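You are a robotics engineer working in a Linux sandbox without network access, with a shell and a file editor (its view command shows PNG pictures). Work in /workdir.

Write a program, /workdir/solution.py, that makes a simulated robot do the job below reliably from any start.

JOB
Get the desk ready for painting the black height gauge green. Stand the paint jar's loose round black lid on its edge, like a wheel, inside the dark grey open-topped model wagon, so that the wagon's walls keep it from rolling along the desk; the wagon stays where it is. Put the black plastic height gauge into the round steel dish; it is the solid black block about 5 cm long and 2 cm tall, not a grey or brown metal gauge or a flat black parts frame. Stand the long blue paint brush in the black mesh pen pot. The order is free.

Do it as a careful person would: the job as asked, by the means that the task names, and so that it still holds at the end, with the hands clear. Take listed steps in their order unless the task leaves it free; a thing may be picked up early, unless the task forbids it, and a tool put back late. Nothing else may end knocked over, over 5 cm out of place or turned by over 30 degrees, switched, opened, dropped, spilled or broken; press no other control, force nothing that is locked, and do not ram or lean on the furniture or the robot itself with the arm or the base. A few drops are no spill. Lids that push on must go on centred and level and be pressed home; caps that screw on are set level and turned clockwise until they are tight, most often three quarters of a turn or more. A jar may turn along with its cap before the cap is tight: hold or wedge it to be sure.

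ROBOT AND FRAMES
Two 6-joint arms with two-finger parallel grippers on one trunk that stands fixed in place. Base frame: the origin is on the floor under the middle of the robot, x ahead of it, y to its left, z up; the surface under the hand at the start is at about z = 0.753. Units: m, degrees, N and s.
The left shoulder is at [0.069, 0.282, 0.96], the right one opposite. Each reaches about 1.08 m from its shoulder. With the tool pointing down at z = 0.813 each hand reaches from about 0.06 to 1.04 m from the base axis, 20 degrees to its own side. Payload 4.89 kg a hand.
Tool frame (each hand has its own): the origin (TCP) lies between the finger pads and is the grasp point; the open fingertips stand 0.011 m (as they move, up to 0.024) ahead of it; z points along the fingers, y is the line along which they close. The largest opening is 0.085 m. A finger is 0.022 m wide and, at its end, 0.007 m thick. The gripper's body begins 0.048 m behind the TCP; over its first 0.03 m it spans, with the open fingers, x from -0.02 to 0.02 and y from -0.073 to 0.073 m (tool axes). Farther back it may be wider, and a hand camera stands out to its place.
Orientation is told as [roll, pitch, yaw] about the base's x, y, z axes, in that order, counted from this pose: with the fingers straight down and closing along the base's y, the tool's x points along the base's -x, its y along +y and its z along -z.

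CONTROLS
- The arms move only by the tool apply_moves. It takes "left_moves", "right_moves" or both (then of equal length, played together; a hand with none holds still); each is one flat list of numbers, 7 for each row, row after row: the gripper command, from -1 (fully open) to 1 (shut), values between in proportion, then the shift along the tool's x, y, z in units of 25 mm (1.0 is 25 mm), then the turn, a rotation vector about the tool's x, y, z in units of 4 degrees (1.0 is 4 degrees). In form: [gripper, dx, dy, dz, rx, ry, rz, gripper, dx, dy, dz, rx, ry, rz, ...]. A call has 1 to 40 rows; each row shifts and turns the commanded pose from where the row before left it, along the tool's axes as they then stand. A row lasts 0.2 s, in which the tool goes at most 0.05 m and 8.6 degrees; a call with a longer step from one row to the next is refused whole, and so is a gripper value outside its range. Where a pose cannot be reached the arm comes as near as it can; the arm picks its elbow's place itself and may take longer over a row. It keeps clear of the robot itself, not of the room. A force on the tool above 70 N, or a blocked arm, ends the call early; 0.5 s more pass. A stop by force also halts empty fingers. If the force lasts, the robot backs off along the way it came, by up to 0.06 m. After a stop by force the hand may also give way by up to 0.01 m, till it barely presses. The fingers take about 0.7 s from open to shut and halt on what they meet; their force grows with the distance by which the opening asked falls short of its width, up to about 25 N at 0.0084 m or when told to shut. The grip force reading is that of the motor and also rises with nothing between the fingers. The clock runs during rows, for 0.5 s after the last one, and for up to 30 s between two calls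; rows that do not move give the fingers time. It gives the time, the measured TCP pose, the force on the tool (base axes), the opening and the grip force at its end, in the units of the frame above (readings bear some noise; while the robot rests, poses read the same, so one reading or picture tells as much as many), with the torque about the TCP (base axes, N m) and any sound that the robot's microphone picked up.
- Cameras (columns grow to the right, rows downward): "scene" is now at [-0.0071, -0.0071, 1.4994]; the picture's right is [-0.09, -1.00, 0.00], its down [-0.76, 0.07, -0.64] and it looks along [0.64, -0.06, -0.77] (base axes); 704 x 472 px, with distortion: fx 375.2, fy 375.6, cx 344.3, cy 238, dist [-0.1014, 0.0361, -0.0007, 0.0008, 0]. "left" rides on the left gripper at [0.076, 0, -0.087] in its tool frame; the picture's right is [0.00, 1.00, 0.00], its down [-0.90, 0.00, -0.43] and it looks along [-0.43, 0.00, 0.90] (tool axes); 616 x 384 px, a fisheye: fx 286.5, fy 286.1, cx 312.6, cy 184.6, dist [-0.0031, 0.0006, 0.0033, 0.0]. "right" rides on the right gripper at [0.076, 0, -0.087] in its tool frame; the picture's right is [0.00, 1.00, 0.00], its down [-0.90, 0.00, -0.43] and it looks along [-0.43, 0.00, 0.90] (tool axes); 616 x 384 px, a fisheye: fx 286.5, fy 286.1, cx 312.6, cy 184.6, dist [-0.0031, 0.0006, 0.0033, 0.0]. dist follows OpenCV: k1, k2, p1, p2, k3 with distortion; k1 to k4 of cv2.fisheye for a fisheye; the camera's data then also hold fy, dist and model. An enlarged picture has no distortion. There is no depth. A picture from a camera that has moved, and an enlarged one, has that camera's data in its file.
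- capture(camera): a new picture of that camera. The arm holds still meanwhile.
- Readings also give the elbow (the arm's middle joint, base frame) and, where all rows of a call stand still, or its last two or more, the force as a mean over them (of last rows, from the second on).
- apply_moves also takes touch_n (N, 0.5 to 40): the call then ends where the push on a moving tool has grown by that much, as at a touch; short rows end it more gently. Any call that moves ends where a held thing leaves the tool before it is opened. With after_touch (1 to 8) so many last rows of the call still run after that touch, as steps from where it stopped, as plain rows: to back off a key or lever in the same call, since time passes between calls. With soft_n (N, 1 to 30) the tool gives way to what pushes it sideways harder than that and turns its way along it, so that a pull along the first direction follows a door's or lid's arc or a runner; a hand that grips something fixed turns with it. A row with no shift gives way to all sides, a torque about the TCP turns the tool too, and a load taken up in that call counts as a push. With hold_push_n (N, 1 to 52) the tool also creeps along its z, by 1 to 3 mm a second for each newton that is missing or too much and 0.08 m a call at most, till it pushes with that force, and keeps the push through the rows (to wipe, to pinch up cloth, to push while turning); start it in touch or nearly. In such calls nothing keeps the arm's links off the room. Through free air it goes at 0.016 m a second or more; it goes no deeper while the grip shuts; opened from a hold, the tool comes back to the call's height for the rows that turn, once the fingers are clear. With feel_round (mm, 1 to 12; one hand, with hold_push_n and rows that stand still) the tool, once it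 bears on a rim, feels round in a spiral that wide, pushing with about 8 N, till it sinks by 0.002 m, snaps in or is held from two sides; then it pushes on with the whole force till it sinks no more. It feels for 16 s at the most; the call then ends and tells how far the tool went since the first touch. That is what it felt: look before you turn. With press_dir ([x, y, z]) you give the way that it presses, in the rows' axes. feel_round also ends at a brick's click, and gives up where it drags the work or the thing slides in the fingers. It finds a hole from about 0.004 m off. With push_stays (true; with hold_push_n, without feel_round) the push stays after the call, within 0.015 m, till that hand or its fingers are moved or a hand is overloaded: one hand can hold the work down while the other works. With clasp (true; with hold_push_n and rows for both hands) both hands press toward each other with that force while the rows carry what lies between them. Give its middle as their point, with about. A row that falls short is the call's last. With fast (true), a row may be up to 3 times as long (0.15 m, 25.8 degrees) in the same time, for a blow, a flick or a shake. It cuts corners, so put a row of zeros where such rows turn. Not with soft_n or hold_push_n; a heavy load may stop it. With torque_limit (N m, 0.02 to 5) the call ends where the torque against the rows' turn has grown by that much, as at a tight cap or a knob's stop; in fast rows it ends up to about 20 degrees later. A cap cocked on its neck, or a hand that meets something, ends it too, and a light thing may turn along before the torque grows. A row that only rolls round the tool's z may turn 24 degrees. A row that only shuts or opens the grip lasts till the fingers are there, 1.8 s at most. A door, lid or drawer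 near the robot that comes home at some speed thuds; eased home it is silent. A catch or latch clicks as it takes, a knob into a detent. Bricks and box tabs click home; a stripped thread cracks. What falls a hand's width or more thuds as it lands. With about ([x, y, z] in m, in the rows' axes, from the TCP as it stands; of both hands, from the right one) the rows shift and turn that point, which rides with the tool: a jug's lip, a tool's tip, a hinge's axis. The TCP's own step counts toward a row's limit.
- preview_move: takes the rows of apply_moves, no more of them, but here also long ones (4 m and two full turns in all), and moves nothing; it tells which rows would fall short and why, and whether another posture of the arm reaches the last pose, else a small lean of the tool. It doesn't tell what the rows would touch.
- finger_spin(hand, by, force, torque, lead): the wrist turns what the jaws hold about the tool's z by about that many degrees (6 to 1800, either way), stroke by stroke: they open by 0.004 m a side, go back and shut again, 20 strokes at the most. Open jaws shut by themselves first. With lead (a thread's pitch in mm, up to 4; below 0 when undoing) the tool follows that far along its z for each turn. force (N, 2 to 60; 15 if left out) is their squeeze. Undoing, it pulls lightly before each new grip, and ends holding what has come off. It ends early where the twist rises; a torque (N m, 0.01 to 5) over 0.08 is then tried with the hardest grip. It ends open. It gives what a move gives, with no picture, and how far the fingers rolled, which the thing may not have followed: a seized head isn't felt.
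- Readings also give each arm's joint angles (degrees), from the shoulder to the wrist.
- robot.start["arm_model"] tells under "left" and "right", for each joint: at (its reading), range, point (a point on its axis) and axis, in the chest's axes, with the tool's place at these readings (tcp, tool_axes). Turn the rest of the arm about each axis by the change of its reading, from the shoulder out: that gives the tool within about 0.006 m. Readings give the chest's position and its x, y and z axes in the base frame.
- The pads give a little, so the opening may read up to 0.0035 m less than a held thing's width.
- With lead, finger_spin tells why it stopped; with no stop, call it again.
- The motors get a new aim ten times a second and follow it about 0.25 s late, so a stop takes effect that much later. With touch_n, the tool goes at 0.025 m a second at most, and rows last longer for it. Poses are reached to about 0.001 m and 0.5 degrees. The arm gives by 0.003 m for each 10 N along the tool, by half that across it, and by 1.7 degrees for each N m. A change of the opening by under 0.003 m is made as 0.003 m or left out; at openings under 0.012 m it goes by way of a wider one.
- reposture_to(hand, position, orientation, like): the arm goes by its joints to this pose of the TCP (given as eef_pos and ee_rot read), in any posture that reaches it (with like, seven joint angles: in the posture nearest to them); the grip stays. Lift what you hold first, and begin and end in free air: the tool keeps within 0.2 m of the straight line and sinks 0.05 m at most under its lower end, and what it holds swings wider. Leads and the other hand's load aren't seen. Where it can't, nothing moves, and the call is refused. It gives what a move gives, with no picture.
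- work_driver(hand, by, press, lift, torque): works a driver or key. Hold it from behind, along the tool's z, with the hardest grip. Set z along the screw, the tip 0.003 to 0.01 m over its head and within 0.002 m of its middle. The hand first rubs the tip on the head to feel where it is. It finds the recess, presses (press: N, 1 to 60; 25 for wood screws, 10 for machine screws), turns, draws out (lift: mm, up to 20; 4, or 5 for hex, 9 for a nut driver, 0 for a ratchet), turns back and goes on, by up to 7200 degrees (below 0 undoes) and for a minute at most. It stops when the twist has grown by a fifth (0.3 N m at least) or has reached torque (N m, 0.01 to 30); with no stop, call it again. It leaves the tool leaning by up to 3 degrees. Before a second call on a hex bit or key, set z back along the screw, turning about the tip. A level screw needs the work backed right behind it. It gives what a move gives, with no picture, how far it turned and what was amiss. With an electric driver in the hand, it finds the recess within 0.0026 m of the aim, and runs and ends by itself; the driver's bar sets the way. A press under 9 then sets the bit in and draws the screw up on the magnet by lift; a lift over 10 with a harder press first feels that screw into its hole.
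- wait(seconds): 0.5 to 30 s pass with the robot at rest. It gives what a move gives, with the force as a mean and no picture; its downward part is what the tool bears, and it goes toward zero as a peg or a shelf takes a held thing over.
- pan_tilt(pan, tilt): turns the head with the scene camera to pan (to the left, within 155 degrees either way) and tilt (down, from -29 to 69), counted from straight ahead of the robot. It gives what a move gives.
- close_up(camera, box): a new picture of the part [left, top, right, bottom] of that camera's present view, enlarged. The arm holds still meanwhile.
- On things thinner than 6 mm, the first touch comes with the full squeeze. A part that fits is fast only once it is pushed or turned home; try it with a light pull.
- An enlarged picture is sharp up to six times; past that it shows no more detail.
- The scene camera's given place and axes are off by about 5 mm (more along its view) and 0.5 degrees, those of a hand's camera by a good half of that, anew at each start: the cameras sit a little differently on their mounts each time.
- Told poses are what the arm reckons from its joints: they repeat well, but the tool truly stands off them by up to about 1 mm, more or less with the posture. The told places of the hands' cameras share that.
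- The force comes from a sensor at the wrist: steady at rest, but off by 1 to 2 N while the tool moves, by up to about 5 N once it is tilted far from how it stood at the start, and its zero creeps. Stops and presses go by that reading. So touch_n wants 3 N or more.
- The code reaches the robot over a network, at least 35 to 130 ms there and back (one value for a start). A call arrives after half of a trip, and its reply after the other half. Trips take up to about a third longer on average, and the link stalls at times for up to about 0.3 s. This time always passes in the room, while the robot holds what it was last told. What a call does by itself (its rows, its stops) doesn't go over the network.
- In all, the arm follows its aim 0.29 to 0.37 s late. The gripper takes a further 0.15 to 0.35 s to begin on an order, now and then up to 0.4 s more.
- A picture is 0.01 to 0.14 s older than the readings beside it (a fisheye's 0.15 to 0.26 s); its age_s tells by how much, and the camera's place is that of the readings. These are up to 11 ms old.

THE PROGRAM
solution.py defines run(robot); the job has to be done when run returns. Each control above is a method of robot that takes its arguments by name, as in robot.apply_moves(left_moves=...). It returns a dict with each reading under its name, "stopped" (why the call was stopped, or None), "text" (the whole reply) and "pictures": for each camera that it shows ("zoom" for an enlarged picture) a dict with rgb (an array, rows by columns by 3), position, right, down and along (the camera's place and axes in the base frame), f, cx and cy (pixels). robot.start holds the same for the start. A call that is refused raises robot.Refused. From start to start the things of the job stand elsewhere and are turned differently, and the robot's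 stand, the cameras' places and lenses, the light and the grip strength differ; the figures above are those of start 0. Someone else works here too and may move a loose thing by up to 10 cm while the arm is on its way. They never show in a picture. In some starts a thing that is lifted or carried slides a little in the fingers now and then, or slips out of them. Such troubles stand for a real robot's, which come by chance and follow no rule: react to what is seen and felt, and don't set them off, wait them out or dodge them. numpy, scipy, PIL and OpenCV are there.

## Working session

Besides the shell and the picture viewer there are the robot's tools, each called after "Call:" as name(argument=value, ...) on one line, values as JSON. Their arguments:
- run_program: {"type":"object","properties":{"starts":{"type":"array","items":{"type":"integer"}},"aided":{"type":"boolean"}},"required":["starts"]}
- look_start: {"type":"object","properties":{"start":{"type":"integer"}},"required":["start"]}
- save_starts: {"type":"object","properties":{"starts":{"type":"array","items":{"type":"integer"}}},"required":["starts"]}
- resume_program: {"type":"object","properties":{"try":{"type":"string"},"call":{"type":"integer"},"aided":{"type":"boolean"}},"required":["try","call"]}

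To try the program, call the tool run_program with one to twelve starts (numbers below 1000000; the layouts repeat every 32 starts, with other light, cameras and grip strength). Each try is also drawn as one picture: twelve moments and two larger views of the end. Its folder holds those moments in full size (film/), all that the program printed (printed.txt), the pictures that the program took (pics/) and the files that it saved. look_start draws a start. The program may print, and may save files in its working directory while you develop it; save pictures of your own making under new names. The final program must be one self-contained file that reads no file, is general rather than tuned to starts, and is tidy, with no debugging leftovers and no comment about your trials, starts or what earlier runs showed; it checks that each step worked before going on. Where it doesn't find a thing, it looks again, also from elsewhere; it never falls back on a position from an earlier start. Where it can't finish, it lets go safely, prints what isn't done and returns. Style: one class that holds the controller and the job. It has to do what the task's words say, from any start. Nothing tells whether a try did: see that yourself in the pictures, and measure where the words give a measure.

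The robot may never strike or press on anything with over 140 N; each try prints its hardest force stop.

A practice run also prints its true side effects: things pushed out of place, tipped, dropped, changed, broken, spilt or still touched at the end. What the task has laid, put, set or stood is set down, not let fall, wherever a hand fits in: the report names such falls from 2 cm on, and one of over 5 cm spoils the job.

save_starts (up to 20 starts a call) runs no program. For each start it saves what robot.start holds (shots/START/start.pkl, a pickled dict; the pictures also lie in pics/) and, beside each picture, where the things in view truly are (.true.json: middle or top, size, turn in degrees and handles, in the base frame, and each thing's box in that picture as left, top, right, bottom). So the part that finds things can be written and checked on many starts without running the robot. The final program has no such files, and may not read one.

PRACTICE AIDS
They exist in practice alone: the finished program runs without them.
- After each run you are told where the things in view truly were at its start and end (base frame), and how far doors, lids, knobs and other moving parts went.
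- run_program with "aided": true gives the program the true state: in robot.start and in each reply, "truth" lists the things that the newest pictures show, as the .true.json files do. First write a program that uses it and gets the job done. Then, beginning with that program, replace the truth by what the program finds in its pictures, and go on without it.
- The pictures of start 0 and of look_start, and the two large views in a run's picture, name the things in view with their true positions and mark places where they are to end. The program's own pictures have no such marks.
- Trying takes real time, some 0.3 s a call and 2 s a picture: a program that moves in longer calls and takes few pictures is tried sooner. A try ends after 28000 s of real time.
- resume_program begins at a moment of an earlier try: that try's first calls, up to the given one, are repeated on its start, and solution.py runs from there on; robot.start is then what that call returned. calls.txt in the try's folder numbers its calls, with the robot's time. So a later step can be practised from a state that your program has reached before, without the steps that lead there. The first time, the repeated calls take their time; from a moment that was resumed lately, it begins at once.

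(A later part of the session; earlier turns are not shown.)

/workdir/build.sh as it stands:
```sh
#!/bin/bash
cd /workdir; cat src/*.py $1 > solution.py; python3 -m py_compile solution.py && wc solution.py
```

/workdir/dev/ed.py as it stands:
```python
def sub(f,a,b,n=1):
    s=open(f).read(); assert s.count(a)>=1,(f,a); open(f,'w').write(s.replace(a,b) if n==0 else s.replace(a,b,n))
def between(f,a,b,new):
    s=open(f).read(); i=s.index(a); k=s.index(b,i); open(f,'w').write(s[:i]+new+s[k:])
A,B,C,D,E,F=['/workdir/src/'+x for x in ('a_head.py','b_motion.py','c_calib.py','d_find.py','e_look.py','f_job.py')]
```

Call:
run_program(starts=[340,341,342,343,344,345,346,347,348,349,350,351])

```text
start 340: the program ran to its end; ended at 264 s after 199 calls; force stops 0; side effects: none; picture: runs/032_start340/film.png
truly, at the start (base frame, m): green paint lid middle [0.382, 0.0, 0.755], turned -90.0 degrees; open wagon floor top [0.556, -0.001, 0.765], turned 55.0 degrees; black height gauge middle [0.786, 0.192, 0.763], turned 85.0 degrees; dish top [0.46, -0.488, 0.764], turned 0.0 degrees; art brush middle [0.437, 0.185, 0.755], turned 163.0 degrees; pen pot middle [0.503, 0.353, 0.799], turned -51.0 degrees; green paint jar middle [0.403, -0.24, 0.77], turned 139.0 degrees; open wagon middle [0.556, -0.001, 0.767], turned 55.0 degrees
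truly, at the end (base frame, m): green paint lid middle [0.559, 0.001, 0.781], turned -125.0 degrees; open wagon floor top [0.556, -0.001, 0.765], turned 55.0 degrees; black height gauge middle [0.485, -0.47, 0.774], turned 120.0 degrees; dish top [0.46, -0.488, 0.764], turned 0.0 degrees; art brush middle [0.508, 0.324, 0.846], turned -80.0 degrees; pen pot middle [0.503, 0.353, 0.799], turned -51.0 degrees; steel parts dish middle [0.46, -0.488, 0.771], turned 0.0 degrees
truly, parts that move: tweezers leg turns from 0 (shut) to 5 (open) degrees: -0 at the start, -0 to -0 on the way, -0 at the end; number pad one key slides from 0 (shut) to 3 (open) mm: -0 at the start, -0 to -0 on the way, -0 at the end; number pad zero key slides from 0 (shut) to 3 (open) mm: -0 at the start, -0 to -0 on the way, -0 at the end; number pad four key slides from 0 (shut) to 3 (open) mm: -0 at the start, -0 to -0 on the way, -0 at the end; number pad two key slides from 0 (shut) to 3 (open) mm: -0 at the start, -0 to -0 on the way, -0 at the end; speed knob turns from 0 (shut) to 270 (open) degrees: 0 at the start, 0 to 0 on the way, 0 at the end; direction slider slides from 0 (shut) to 18 (open) mm: 18 at the start, 18 to 18 on the way, 18 at the end; throttle power key slides from 0 (shut) to 2 (open) mm: -0 at the start, -0 to -0 on the way, -0 at the end
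The lid stands in the wagon, the gauge lies in the dish and the brush stands in the pot.

start 341: the program ran to its end; ended at 215 s after 154 calls; force stops 0; side effects: none; picture: runs/032_start341/film.png
truly, at the start (base frame, m): green paint lid middle [0.382, 0.0, 0.755], turned -90.0 degrees; open wagon floor top [0.547, -0.023, 0.765], turned 62.0 degrees; black height gauge middle [0.739, -0.132, 0.763], turned -82.0 degrees; dish top [0.532, -0.279, 0.764], turned -7.0 degrees; art brush middle [0.439, 0.069, 0.755], turned 15.0 degrees; pen pot middle [0.492, 0.288, 0.799], turned -80.0 degrees; steel parts dish middle [0.532, -0.279, 0.771], turned -7.0 degrees; green paint jar middle [0.456, -0.127, 0.77], turned -102.0 degrees; open wagon middle [0.547, -0.023, 0.767], turned 62.0 degrees; tweezers middle [0.703, 0.234, 0.757], turned -58.0 degrees; tweezers leg middle [0.705, 0.239, 0.757], turned to -0.0 degrees (shut 0.0, open 5.0); desk lamp head middle [0.966, 0.179, 1.17], turned to -0.0 degrees (shut -25.0, open 50.0); zip bag middle [0.813, -0.102, 0.754], its own corners [[0.786, -0.079, 0.753], [0.794, -0.131, 0.754], [0.839, -0.124, 0.754], [0.832, -0.073, 0.753]], 100% lying open; leaflet bag middle [0.832, -0.119, 0.753], its own corners [[0.792, -0.077, 0.753], [0.787, -0.155, 0.753], [0.871, -0.16, 0.753], [0.876, -0.083, 0.753]], 100% lying open; studded height gauge middle [0.766, -0.016, 0.759], turned -82.0 degrees; model shunter middle [0.71, -0.535, 0.794], turned -90.0 degrees
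truly, at the end (base frame, m): green paint lid middle [0.548, -0.023, 0.781], turned -117.0 degrees; open wagon floor top [0.547, -0.023, 0.765], turned 62.0 degrees; black height gauge middle [0.563, -0.262, 0.774], turned -60.0 degrees; dish top [0.532, -0.279, 0.764], turned -7.0 degrees; art brush middle [0.498, 0.259, 0.847], turned -81.0 degrees; pen pot middle [0.492, 0.288, 0.799], turned -80.0 degrees
truly, parts that move: tweezers leg turns from 0 (shut) to 5 (open) degrees: -0 at the start, -0 to -0 on the way, -0 at the end; desk lamp head turns from -25 (shut) to 50 (open) degrees: -0 at the start, -0 to -0 on the way, -0 at the end; keyboard fn key slides from 0 (shut) to 4 (open) mm: -0 at the start, -0 to -0 on the way, -0 at the end; keyboard menu key slides from 0 (shut) to 4 (open) mm: -0 at the start, -0 to -0 on the way, -0 at the end; keyboard second alt key slides from 0 (shut) to 4 (open) mm: -0 at the start, -0 to -0 on the way, -0 at the end; keyboard second ctrl key slides from 0 (shut) to 4 (open) mm: -0 at the start, -0 to -0 on the way, -0 at the end; keyboard forward arrow key slides from 0 (shut) to 4 (open) mm: -0 at the start, -0 to -0 on the way, -0 at the end
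The lid stands in the wagon, the gauge lies in the dish and the brush stands in the pot.

start 342: the program ran to its end; ended at 208 s after 157 calls; force stops 0; side effects: none; picture: runs/032_start342/film.png
truly, at the start (base frame, m): green paint lid middle [0.382, 0.05, 0.755], turned -90.0 degrees; open wagon floor top [0.622, 0.073, 0.765], turned -92.0 degrees; black height gauge middle [0.709, -0.185, 0.763], turned -127.0 degrees; dish top [0.556, -0.318, 0.764], turned 62.0 degrees; art brush middle [0.44, 0.218, 0.755], turned -20.0 degrees; pen pot middle [0.447, 0.446, 0.799], turned 53.0 degrees; desk lamp head middle [0.966, 0.229, 1.17], turned to -0.0 degrees (shut -25.0, open 50.0); tweezers middle [0.703, 0.284, 0.757], turned -58.0 degrees; tweezers leg middle [0.705, 0.289, 0.757], turned to -0.0 degrees (shut 0.0, open 5.0); green paint jar middle [0.491, 0.009, 0.77], turned 29.0 degrees; steel parts dish middle [0.556, -0.318, 0.771], turned 62.0 degrees; open wagon middle [0.622, 0.073, 0.767], turned -92.0 degrees; cross screwdriver middle [0.82, 0.46, 0.765], turned -4.0 degrees
truly, at the end (base frame, m): green paint lid middle [0.622, 0.075, 0.781], turned 86.0 degrees; open wagon floor top [0.622, 0.073, 0.765], turned -92.0 degrees; black height gauge middle [0.549, -0.288, 0.774], turned -166.0 degrees; dish top [0.556, -0.318, 0.764], turned 62.0 degrees; art brush middle [0.459, 0.419, 0.846], turned -67.0 degrees; pen pot middle [0.447, 0.446, 0.799], turned 54.0 degrees
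truly, parts that move: desk lamp head turns from -25 (shut) to 50 (open) degrees: -0 at the start, -0 to -0 on the way, -0 at the end; tweezers leg turns from 0 (shut) to 5 (open) degrees: -0 at the start, -0 to -0 on the way, -0 at the end; keyboard second ctrl key slides from 0 (shut) to 4 (open) mm: -0 at the start, -0 to -0 on the way, -0 at the end; keyboard menu key slides from 0 (shut) to 4 (open) mm: -0 at the start, -0 to -0 on the way, -0 at the end; keyboard back arrow key slides from 0 (shut) to 4 (open) mm: -0 at the start, -0 to -0 on the way, -0 at the end; keyboard down arrow key slides from 0 (shut) to 4 (open) mm: -0 at the start, -0 to -0 on the way, -0 at the end; keyboard fn key slides from 0 (shut) to 4 (open) mm: -0 at the start, -0 to -0 on the way, -0 at the end; keyboard forward arrow key slides from 0 (shut) to 4 (open) mm: -0 at the start, -0 to -0 on the way, -0 at the end
The lid stands in the wagon, the gauge lies in the dish and the brush stands in the pot.

start 343: the program ran to its end; ended at 208 s after 155 calls; force stops 0; side effects: none; picture: runs/032_start343/film.png
truly, at the start (base frame, m): green paint lid middle [0.382, 0.05, 0.755], turned -90.0 degrees; open wagon floor top [0.463, 0.086, 0.765], turned 52.0 degrees; black height gauge middle [0.682, 0.002, 0.763], turned 97.0 degrees; dish top [0.563, -0.305, 0.764], turned 56.0 degrees; art brush middle [0.539, 0.473, 0.755], turned -56.0 degrees; pen pot middle [0.492, 0.235, 0.799], turned -7.0 degrees; tweezers middle [0.703, 0.284, 0.757], turned -58.0 degrees; tweezers leg middle [0.705, 0.289, 0.757], turned to -0.0 degrees (shut 0.0, open 5.0); cross screwdriver middle [0.82, 0.46, 0.765], turned -4.0 degrees; desk lamp head middle [0.966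, 0.229, 1.17], turned to -0.0 degrees (shut -25.0, open 50.0); pencil middle [0.86, 0.425, 0.754], turned 1.0 degrees; small screwdriver middle [0.74, 0.605, 0.754], turned 28.0 degrees; green paint jar middle [0.532, -0.018, 0.77], turned -128.0 degrees; open wagon middle [0.463, 0.086, 0.767], turned 52.0 degrees; blister pack middle [0.843, 0.169, 0.756], turned -96.0 degrees; rubber stamp middle [0.585, 0.69, 0.788], turned -90.0 degrees
truly, at the end (base frame, m): green paint lid middle [0.46, 0.082, 0.781], turned 51.0 degrees; open wagon floor top [0.463, 0.086, 0.765], turned 51.0 degrees; black height gauge middle [0.568, -0.335, 0.774], turned -165.0 degrees; dish top [0.563, -0.305, 0.764], turned 56.0 degrees; art brush middle [0.488, 0.205, 0.847], turned -91.0 degrees; pen pot middle [0.492, 0.235, 0.799], turned -7.0 degrees
truly, parts that move: tweezers leg turns from 0 (shut) to 5 (open) degrees: -0 at the start, -0 to -0 on the way, -0 at the end; desk lamp head turns from -25 (shut) to 50 (open) degrees: -0 at the start, -0 to -0 on the way, -0 at the end; speed knob turns from 0 (shut) to 270 (open) degrees: 0 at the start, 0 to 0 on the way, 0 at the end; keyboard forward arrow key slides from 0 (shut) to 4 (open) mm: -0 at the start, -0 to -0 on the way, -0 at the end; direction slider slides from 0 (shut) to 18 (open) mm: 18 at the start, 18 to 18 on the way, 18 at the end; keyboard down arrow key slides from 0 (shut) to 4 (open) mm: -0 at the start, -0 to -0 on the way, -0 at the end; keyboard back arrow key slides from 0 (shut) to 4 (open) mm: -0 at the start, -0 to -0 on the way, -0 at the end; throttle power key slides from 0 (shut) to 2 (open) mm: -0 at the start, -0 to -0 on the way, -0 at the end
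The lid stands in the wagon, the gauge lies in the dish and the brush stands in the pot.

start 344: the program ran to its end; ended at 210 s after 152 calls; force stops 0; side effects: none; picture: runs/032_start344/film.png
truly, at the start (base frame, m): green paint lid middle [0.382, 0.0, 0.755], turned -90.0 degrees; open wagon floor top [0.442, -0.108, 0.765], turned -120.0 degrees; black height gauge middle [0.743, -0.152, 0.763], turned -57.0 degrees; dish top [0.51, -0.42, 0.764], turned -99.0 degrees; art brush middle [0.439, 0.146, 0.755], turned 6.0 degrees; pen pot middle [0.592, 0.534, 0.799], turned 78.0 degrees; desk lamp head middle [0.966, 0.179, 1.17], turned to -0.0 degrees (shut -25.0, open 50.0); open wagon middle [0.442, -0.108, 0.767], turned -120.0 degrees; green paint jar middle [0.446, -0.278, 0.77], turned 84.0 degrees; tweezers middle [0.703, 0.234, 0.757], turned -58.0 degrees; tweezers leg middle [0.705, 0.239, 0.757], turned to -0.0 degrees (shut 0.0, open 5.0)
truly, at the end (base frame, m): green paint lid middle [0.442, -0.108, 0.781], turned -118.0 degrees; open wagon floor top [0.442, -0.108, 0.765], turned -120.0 degrees; black height gauge middle [0.495, -0.392, 0.774], turned 30.0 degrees; dish top [0.51, -0.42, 0.764], turned -99.0 degrees; art brush middle [0.602, 0.506, 0.847], turned -75.0 degrees; pen pot middle [0.592, 0.534, 0.799], turned 78.0 degrees; steel parts dish middle [0.51, -0.42, 0.771], turned -99.0 degrees
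truly, parts that move: desk lamp head turns from -25 (shut) to 50 (open) degrees: -0 at the start, -0 to -0 on the way, -0 at the end; tweezers leg turns from 0 (shut) to 5 (open) degrees: -0 at the start, -0 to -0 on the way, -0 at the end; keyboard menu key slides from 0 (shut) to 4 (open) mm: -0 at the start, -0 to -0 on the way, -0 at the end; keyboard fn key slides from 0 (shut) to 4 (open) mm: -0 at the start, -0 to -0 on the way, -0 at the end; keyboard second ctrl key slides from 0 (shut) to 4 (open) mm: -0 at the start, -0 to -0 on the way, -0 at the end; keyboard second alt key slides from 0 (shut) to 4 (open) mm: -0 at the start, -0 to -0 on the way, -0 at the end; keyboard back arrow key slides from 0 (shut) to 4 (open) mm: -0 at the start, -0 to -0 on the way, -0 at the end; keyboard down arrow key slides from 0 (shut) to 4 (open) mm: -0 at the start, -0 to -0 on the way, -0 at the end
The lid stands in the wagon, the gauge lies in the dish and the brush stands in the pot.

start 345: the program ran to its end; ended at 254 s after 179 calls; force stops 0; side effects: none; picture: runs/032_start345/film.png
truly, at the start (base frame, m): green paint lid middle [0.332, 0.0, 0.755], turned -90.0 degrees; open wagon floor top [0.543, 0.183, 0.765], turned -49.0 degrees; black height gauge middle [0.624, -0.118, 0.763], turned -171.0 degrees; dish top [0.385, -0.503, 0.764], turned -86.0 degrees; art brush middle [0.384, 0.166, 0.755], turned 27.0 degrees; pen pot middle [0.503, 0.324, 0.799], turned 162.0 degrees; open wagon middle [0.543, 0.183, 0.767], turned -49.0 degrees; green paint jar middle [0.498, -0.147, 0.77], turned -105.0 degrees; tweezers middle [0.653, 0.234, 0.757], turned -58.0 degrees; tweezers leg middle [0.655, 0.239, 0.757], turned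 to -0.0 degrees (shut 0.0, open 5.0); cross screwdriver middle [0.77, 0.41, 0.765], turned -4.0 degrees; scratched height gauge middle [0.695, 0.019, 0.759], turned 180.0 degrees; blister pack middle [0.793, 0.119, 0.756], turned -96.0 degrees; sprue offcut middle [0.396, -0.492, 0.765], turned -66.0 degrees; zip bag middle [0.763, -0.102, 0.754], its own corners [[0.736, -0.079, 0.753], [0.744, -0.131, 0.754], [0.789, -0.124, 0.754], [0.782, -0.073, 0.753]], 100% lying open; pencil middle [0.81, 0.375, 0.754], turned 1.0 degrees
truly, at the end (base frame, m): green paint lid middle [0.544, 0.184, 0.781], turned -49.0 degrees; open wagon floor top [0.543, 0.183, 0.765], turned -49.0 degrees; black height gauge middle [0.412, -0.519, 0.774], turned -120.0 degrees; dish top [0.385, -0.503, 0.764], turned -86.0 degrees; art brush middle [0.509, 0.295, 0.846], turned -75.0 degrees; pen pot middle [0.503, 0.324, 0.799], turned 162.0 degrees
truly, parts that move: tweezers leg turns from 0 (shut) to 5 (open) degrees: -0 at the start, -0 to -0 on the way, -0 at the end; speed knob turns from 0 (shut) to 270 (open) degrees: 0 at the start, 0 to 0 on the way, 0 at the end; direction slider slides from 0 (shut) to 18 (open) mm: 18 at the start, 18 to 18 on the way, 18 at the end; throttle power key slides from 0 (shut) to 2 (open) mm: -0 at the start, -0 to -0 on the way, -0 at the end; ink pad lid turns from 0 (shut) to 178 (open) degrees: 178 at the start, 178 to 178 on the way, 178 at the end
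Setback: the brush is not where the head saw it.
The lid stands in the wagon, the gauge lies in the dish and the brush stands in the pot.

start 346: the program ran to its end; ended at 218 s after 158 calls; force stops 0; side effects: none; picture: runs/032_start346/film.png
truly, at the start (base frame, m): green paint lid middle [0.432, -0.05, 0.755], turned -90.0 degrees; open wagon floor top [0.612, 0.167, 0.765], turned 169.0 degrees; black height gauge middle [0.826, -0.245, 0.763], turned -46.0 degrees; dish top [0.519, -0.25, 0.764], turned 134.0 degrees; art brush middle [0.436, 0.35, 0.755], turned 80.0 degrees; pen pot middle [0.47, 0.131, 0.799], turned -11.0 degrees; steel parts dish middle [0.519, -0.25, 0.771], turned 134.0 degrees; green paint jar middle [0.534, -0.089, 0.77], turned -85.0 degrees; open wagon middle [0.612, 0.167, 0.767], turned 169.0 degrees; studded height gauge middle [0.816, -0.066, 0.759], turned -82.0 degrees; scratched height gauge middle [0.795, -0.031, 0.759], turned 180.0 degrees; zip bag middle [0.863, -0.152, 0.754], its own corners [[0.836, -0.129, 0.753], [0.844, -0.181, 0.754], [0.889, -0.174, 0.754], [0.882, -0.123, 0.753]], 100% lying open; leaflet bag middle [0.881, -0.169, 0.753], its own corners [[0.842, -0.127, 0.753], [0.837, -0.205, 0.753], [0.921, -0.21, 0.753], [0.926, -0.133, 0.753]], 100% lying open; grey height gauge middle [0.836, -0.024, 0.76], turned -53.0 degrees
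truly, at the end (base frame, m): green paint lid middle [0.615, 0.166, 0.781], turned -10.0 degrees; open wagon floor top [0.612, 0.167, 0.765], turned 169.0 degrees; black height gauge middle [0.491, -0.244, 0.774], turned -105.0 degrees; dish top [0.519, -0.25, 0.764], turned 134.0 degrees; art brush middle [0.464, 0.102, 0.847], turned -101.0 degrees; pen pot middle [0.47, 0.131, 0.799], turned -11.0 degrees
truly, parts that move: tweezers leg turns from 0 (shut) to 5 (open) degrees: -0 at the start, -0 to -0 on the way, -0 at the end; keyboard second ctrl key slides from 0 (shut) to 4 (open) mm: -0 at the start, -0 to -0 on the way, -0 at the end; keyboard back arrow key slides from 0 (shut) to 4 (open) mm: -0 at the start, -0 to -0 on the way, -0 at the end; keyboard menu key slides from 0 (shut) to 4 (open) mm: -0 at the start, -0 to -0 on the way, -0 at the end; keyboard down arrow key slides from 0 (shut) to 4 (open) mm: -0 at the start, -0 to -0 on the way, -0 at the end; keyboard fn key slides from 0 (shut) to 4 (open) mm: -0 at the start, -0 to -0 on the way, -0 at the end; keyboard forward arrow key slides from 0 (shut) to 4 (open) mm: -0 at the start, -0 to -0 on the way, -0 at the end; keyboard second shift key slides from 0 (shut) to 4 (open) mm: -0 at the start, -0 to -0 on the way, -0 at the end
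The lid stands in the wagon, the gauge lies in the dish and the brush stands in the pot.

start 347: the program ran to its end; ended at 242 s after 174 calls; force stops 0; side effects: none; picture: runs/032_start347/film.png
truly, at the start (base frame, m): green paint lid middle [0.432, 0.05, 0.755], turned -90.0 degrees; open wagon floor top [0.592, 0.029, 0.765], turned -144.0 degrees; black height gauge middle [0.707, 0.111, 0.763], turned 2.0 degrees; dish top [0.493, -0.387, 0.764], turned -145.0 degrees; art brush middle [0.651, 0.325, 0.755], turned 99.0 degrees; pen pot middle [0.483, 0.426, 0.799], turned 13.0 degrees; open wagon middle [0.592, 0.029, 0.767], turned -144.0 degrees; green paint jar middle [0.468, -0.202, 0.77], turned -59.0 degrees; sprue offcut middle [0.479, -0.382, 0.765], turned -110.0 degrees; steel parts dish middle [0.493, -0.387, 0.771], turned -145.0 degrees; studded height gauge middle [0.816, 0.034, 0.759], turned -82.0 degrees; scratched height gauge middle [0.795, 0.069, 0.759], turned 180.0 degrees
truly, at the end (base frame, m): green paint lid middle [0.595, 0.032, 0.781], turned -143.0 degrees; open wagon floor top [0.592, 0.029, 0.765], turned -144.0 degrees; black height gauge middle [0.503, -0.358, 0.774], turned -15.0 degrees; dish top [0.493, -0.387, 0.764], turned -145.0 degrees; art brush middle [0.489, 0.397, 0.847], turned -76.0 degrees; pen pot middle [0.483, 0.426, 0.799], turned 13.0 degrees; steel parts dish middle [0.493, -0.387, 0.771], turned -145.0 degrees
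truly, parts that move: tweezers leg turns from 0 (shut) to 5 (open) degrees: -0 at the start, -0 to -0 on the way, -0 at the end; speed knob turns from 0 (shut) to 270 (open) degrees: 0 at the start, 0 to 0 on the way, 0 at the end; direction slider slides from 0 (shut) to 18 (open) mm: 18 at the start, 18 to 18 on the way, 18 at the end; throttle power key slides from 0 (shut) to 2 (open) mm: -0 at the start, -0 to -0 on the way, -0 at the end; ink pad lid turns from 0 (shut) to 178 (open) degrees: 178 at the start, 178 to 178 on the way, 178 at the end
Setback: the gauge is not where the head saw it.
The lid stands in the wagon, the gauge lies in the dish and the brush stands in the pot.

start 348: the program ran to its end; ended at 261 s after 221 calls; force stops 0; side effects: none; picture: runs/032_start348/film.png
truly, at the start (base frame, m): green paint lid middle [0.382, 0.0, 0.755], turned -90.0 degrees; open wagon floor top [0.478, -0.05, 0.765], turned -104.0 degrees; black height gauge middle [0.733, -0.189, 0.763], turned 43.0 degrees; dish top [0.452, -0.323, 0.764], turned 178.0 degrees; art brush middle [0.528, 0.104, 0.755], turned 159.0 degrees; pen pot middle [0.406, 0.458, 0.799], turned -74.0 degrees; green paint jar middle [0.539, -0.214, 0.77], turned -165.0 degrees; sprue offcut middle [0.462, -0.335, 0.765], turned -162.0 degrees; steel parts dish middle [0.452, -0.323, 0.771], turned 178.0 degrees; sprue offcut middle [0.444, -0.311, 0.765], turned -147.0 degrees; tweezers middle [0.703, 0.234, 0.757], turned -58.0 degrees; tweezers leg middle [0.705, 0.239, 0.757], turned to -0.0 degrees (shut 0.0, open 5.0); model shunter middle [0.71, -0.535, 0.794], turned -90.0 degrees; speed knob middle [0.821, -0.562, 0.818], turned to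 0.0 degrees (shut 0.0, open 270.0); cross screwdriver middle [0.82, 0.41, 0.765], turned -4.0 degrees; open wagon middle [0.478, -0.05, 0.767], turned -104.0 degrees
truly, at the end (base frame, m): green paint lid middle [0.478, -0.052, 0.781], turned -110.0 degrees; open wagon floor top [0.478, -0.05, 0.765], turned -104.0 degrees; black height gauge middle [0.425, -0.338, 0.774], turned 120.0 degrees; dish top [0.452, -0.323, 0.764], turned 178.0 degrees; art brush middle [0.414, 0.429, 0.847], turned -68.0 degrees; pen pot middle [0.406, 0.458, 0.799], turned -74.0 degrees; sprue offcut middle [0.462, -0.335, 0.765], turned -162.0 degrees; sprue offcut middle [0.444, -0.311, 0.765], turned -147.0 degrees; steel parts dish middle [0.452, -0.323, 0.771], turned 178.0 degrees
truly, parts that move: tweezers leg turns from 0 (shut) to 5 (open) degrees: -0 at the start, -0 to -0 on the way, -0 at the end; speed knob turns from 0 (shut) to 270 (open) degrees: 0 at the start, 0 to 0 on the way, 0 at the end; keyboard forward arrow key slides from 0 (shut) to 4 (open) mm: -0 at the start, -0 to -0 on the way, -0 at the end; open wagon axle turns from 0 (shut) to 360 (open) degrees: -0 at the start, -1.3 to -0 on the way, -1.3 at the end; keyboard fn key slides from 0 (shut) to 4 (open) mm: -0 at the start, -0 to -0 on the way, -0 at the end; keyboard menu key slides from 0 (shut) to 4 (open) mm: -0 at the start, -0 to -0 on the way, -0 at the end; keyboard second alt key slides from 0 (shut) to 4 (open) mm: -0 at the start, -0 to -0 on the way, -0 at the end; keyboard second ctrl key slides from 0 (shut) to 4 (open) mm: -0 at the start, -0 to -0 on the way, -0 at the end
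Setback: the gauge is not where the head saw it.
The lid stands in the wagon, the gauge lies in the dish and the brush stands in the pot.

start 349: the program ran to its end; ended at 263 s after 223 calls; force stops 0; side effects: none; picture: runs/032_start349/film.png
truly, at the start (base frame, m): green paint lid middle [0.432, 0.0, 0.755], turned -90.0 degrees; open wagon floor top [0.607, -0.016, 0.765], turned 84.0 degrees; black height gauge middle [0.76, -0.143, 0.763], turned -17.0 degrees; dish top [0.549, -0.269, 0.764], turned -81.0 degrees; art brush middle [0.466, 0.209, 0.755], turned 112.0 degrees; pen pot middle [0.622, 0.415, 0.799], turned -151.0 degrees; steel parts dish middle [0.549, -0.269, 0.771], turned -81.0 degrees; sprue offcut middle [0.538, -0.279, 0.765], turned -46.0 degrees; tweezers middle [0.753, 0.234, 0.757], turned -58.0 degrees; tweezers leg middle [0.755, 0.239, 0.757], turned to -0.0 degrees (shut 0.0, open 5.0); green paint jar middle [0.485, -0.106, 0.77], turned -105.0 degrees; open wagon middle [0.607, -0.016, 0.767], turned 84.0 degrees; model shunter middle [0.76, -0.535, 0.794], turned -90.0 degrees; zip bag middle [0.863, -0.102, 0.754], its own corners [[0.836, -0.079, 0.753], [0.844, -0.131, 0.754], [0.889, -0.124, 0.754], [0.882, -0.073, 0.753]], 100% lying open
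truly, at the end (base frame, m): green paint lid middle [0.61, 0.0, 0.781], turned -95.0 degrees; open wagon floor top [0.607, -0.016, 0.765], turned 84.0 degrees; black height gauge middle [0.569, -0.288, 0.774], turned 45.0 degrees; dish top [0.549, -0.269, 0.764], turned -81.0 degrees; art brush middle [0.621, 0.385, 0.847], turned -83.0 degrees; pen pot middle [0.622, 0.415, 0.799], turned -151.0 degrees
truly, parts that move: tweezers leg turns from 0 (shut) to 5 (open) degrees: -0 at the start, -0 to -0 on the way, -0 at the end; open wagon axle turns from 0 (shut) to 360 (open) degrees: -0.7 at the start, -0.7 to -0.7 on the way, -0.7 at the end; open wagon axle turns from 0 (shut) to 360 (open) degrees: -0.7 at the start, -0.7 to -0.7 on the way, -0.7 at the end; keyboard fn key slides from 0 (shut) to 4 (open) mm: -0 at the start, -0 to -0 on the way, -0 at the end; keyboard second alt key slides from 0 (shut) to 4 (open) mm: -0 at the start, -0 to -0 on the way, -0 at the end; keyboard menu key slides from 0 (shut) to 4 (open) mm: -0 at the start, -0 to -0 on the way, -0 at the end; ink pad lid turns from 0 (shut) to 178 (open) degrees: 178 at the start, 178 to 178 on the way, 178 at the end; scale tare button slides from 0 (shut) to 2 (open) mm: -0 at the start, -0 to -0 on the way, -0 at the end
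Setback: the right hand stopped: stopped in row 5 (right hand): the held thing left the tool; the commanded pose is now the measured one.
Setback: the brush is not where the head saw it.
Setback: the left hand stopped: stopped in row 8 (left hand): the held thing left the tool; the commanded pose is now the measured one.
The lid stands in the wagon, the gauge lies in the dish and the brush stands in the pot.

start 350: the program ran to its end; ended at 204 s after 157 calls; force stops 0; side effects: none; picture: runs/032_start350/film.png
truly, at the start (base frame, m): green paint lid middle [0.432, -0.05, 0.755], turned -90.0 degrees; open wagon floor top [0.512, -0.097, 0.765], turned 97.0 degrees; black height gauge middle [0.716, -0.175, 0.763], turned 125.0 degrees; dish top [0.539, -0.527, 0.764], turned -63.0 degrees; art brush middle [0.527, 0.189, 0.755], turned -174.0 degrees; pen pot middle [0.614, 0.435, 0.799], turned -173.0 degrees; tweezers middle [0.753, 0.184, 0.757], turned -58.0 degrees; tweezers leg middle [0.755, 0.189, 0.757], turned to -0.0 degrees (shut 0.0, open 5.0); green paint jar middle [0.569, -0.3, 0.77], turned 103.0 degrees; open wagon middle [0.512, -0.097, 0.767], turned 97.0 degrees; desk lamp head middle [1.016, 0.129, 1.17], turned to -0.0 degrees (shut -25.0, open 50.0); cross screwdriver middle [0.87, 0.36, 0.765], turned -4.0 degrees; scratched height gauge middle [0.795, -0.031, 0.759], turned 180.0 degrees; blister pack middle [0.893, 0.068, 0.756], turned -96.0 degrees; sprue offcut middle [0.545, -0.513, 0.765], turned -43.0 degrees; grey height gauge middle [0.836, -0.024, 0.76], turned -53.0 degrees
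truly, at the end (base frame, m): green paint lid middle [0.513, -0.102, 0.781], turned 98.0 degrees; open wagon floor top [0.512, -0.097, 0.765], turned 97.0 degrees; black height gauge middle [0.563, -0.542, 0.774], turned 60.0 degrees; dish top [0.539, -0.527, 0.764], turned -63.0 degrees; art brush middle [0.617, 0.405, 0.847], turned -84.0 degrees; pen pot middle [0.614, 0.435, 0.799], turned -173.0 degrees
truly, parts that move: tweezers leg turns from 0 (shut) to 5 (open) degrees: -0 at the start, -0 to -0 on the way, -0 at the end; desk lamp head turns from -25 (shut) to 50 (open) degrees: -0 at the start, -0 to -0 on the way, -0 at the end; direction slider slides from 0 (shut) to 18 (open) mm: 18 at the start, 18 to 18 on the way, 18 at the end; speed knob turns from 0 (shut) to 270 (open) degrees: 0 at the start, 0 to 0 on the way, 0 at the end; throttle power key slides from 0 (shut) to 2 (open) mm: -0 at the start, -0 to -0 on the way, -0 at the end; ink pad lid turns from 0 (shut) to 178 (open) degrees: 178 at the start, 178 to 178 on the way, 178 at the end; scale tare button slides from 0 (shut) to 2 (open) mm: -0 at the start, -0 to -0 on the way, -0 at the end
The lid stands in the wagon, the gauge lies in the dish and the brush stands in the pot.

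start 351: the program ran to its end; ended at 203 s after 159 calls; force stops 0; side effects: none; picture: runs/032_start351/film.png
truly, at the start (base frame, m): green paint lid middle [0.382, 0.05, 0.755], turned -90.0 degrees; open wagon floor top [0.513, 0.183, 0.765], turned 3.0 degrees; black height gauge middle [0.757, -0.165, 0.763], turned -36.0 degrees; dish top [0.475, -0.437, 0.764], turned 132.0 degrees; art brush middle [0.389, 0.266, 0.755], turned -82.0 degrees; pen pot middle [0.584, 0.46, 0.799], turned 2.0 degrees; green paint jar middle [0.579, -0.029, 0.77], turned 107.0 degrees; open wagon middle [0.513, 0.183, 0.767], turned 3.0 degrees
truly, at the end (base frame, m): green paint lid middle [0.515, 0.182, 0.781], turned 3.0 degrees; open wagon floor top [0.513, 0.183, 0.765], turned 3.0 degrees; black height gauge middle [0.449, -0.437, 0.774], turned -90.0 degrees; dish top [0.475, -0.437, 0.764], turned 132.0 degrees; art brush middle [0.587, 0.43, 0.847], turned -77.0 degrees; pen pot middle [0.584, 0.46, 0.799], turned 2.0 degrees; steel parts dish middle [0.475, -0.437, 0.771], turned 132.0 degrees
truly, parts that move: tweezers leg turns from 0 (shut) to 5 (open) degrees: -0 at the start, -0 to -0 on the way, -0 at the end; keyboard back arrow key slides from 0 (shut) to 4 (open) mm: -0 at the start, -0 to -0 on the way, -0 at the end; keyboard down arrow key slides from 0 (shut) to 4 (open) mm: -0 at the start, -0 to -0 on the way, -0 at the end; keyboard second ctrl key slides from 0 (shut) to 4 (open) mm: -0 at the start, -0 to -0 on the way, -0 at the end; keyboard forward arrow key slides from 0 (shut) to 4 (open) mm: -0 at the start, -0 to -0 on the way, -0 at the end; keyboard menu key slides from 0 (shut) to 4 (open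) mm: -0 at the start, -0 to -0 on the way, -0 at the end; keyboard fn key slides from 0 (shut) to 4 (open) mm: -0 at the start, -0 to -0 on the way, -0 at the end; keyboard up arrow key slides from 0 (shut) to 4 (open) mm: -0 at the start, -0 to -0 on the way, -0 at the end
The lid stands in the wagon, the gauge lies in the dish and the brush stands in the pot.
```

View /workdir/runs/032_start349/film.png

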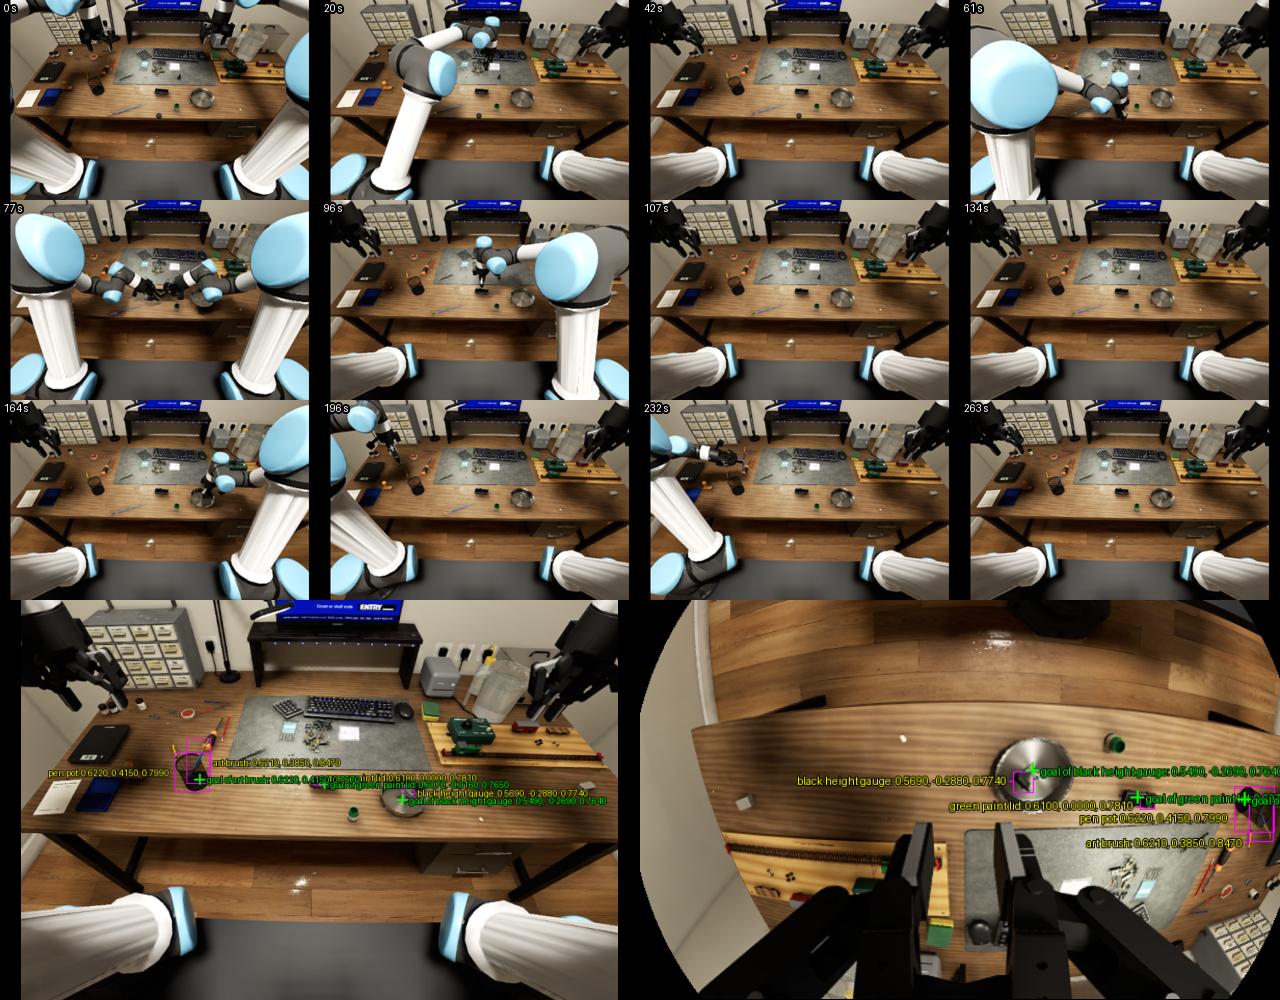

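```bash
cd /workdir; cp solution.py /workdir/dev/final_032.py; sed -n 818,828p solution.py; ls runs/032_start349 runs/032_start349/film
```

```text
                trials = place + offsets * fine * [1, 1, 1.5 / length]
                values = score(view, trials, 1.6 * fine)
                place = trials[values >= values.max() - 0.005].mean(0)
            found.append((float(score(view, place[None], 0.002)[0]), *place))
        return sorted(found, reverse=True)


    # ---------------------------------------------------------------- looking

    def inside(self, home, place):
        """Whether a place lies on the floor of the dish or of the wagon."""
runs/032_start349:
calls.txt
film
film.png
pics
printed.txt
solution.py

runs/032_start349/film:
00_0s.png
01_20s.png
02_42s.png
03_61s.png
04_77s.png
05_96s.png
06_107s.png
07_134s.png
08_164s.png
09_196s.png
10_232s.png
11_263s.png
```

```bash
cd /workdir; python3 - <<'E'
exec(open('/workdir/dev/ed.py').read())
s=open(D).read().rstrip('\n')+'\n'; open(D,'w').write(s)
E
./build.sh; sed -n 820,826p solution.py; diff solution.py dev/final_032.py
```

```text
 1516  9941 83701 solution.py
                place = trials[values >= values.max() - 0.005].mean(0)
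            found.append((float(score(view, place[None], 0.002)[0]), *place))
        return sorted(found, reverse=True)

    # ---------------------------------------------------------------- looking

    def inside(self, home, place):
823a824
> 
```

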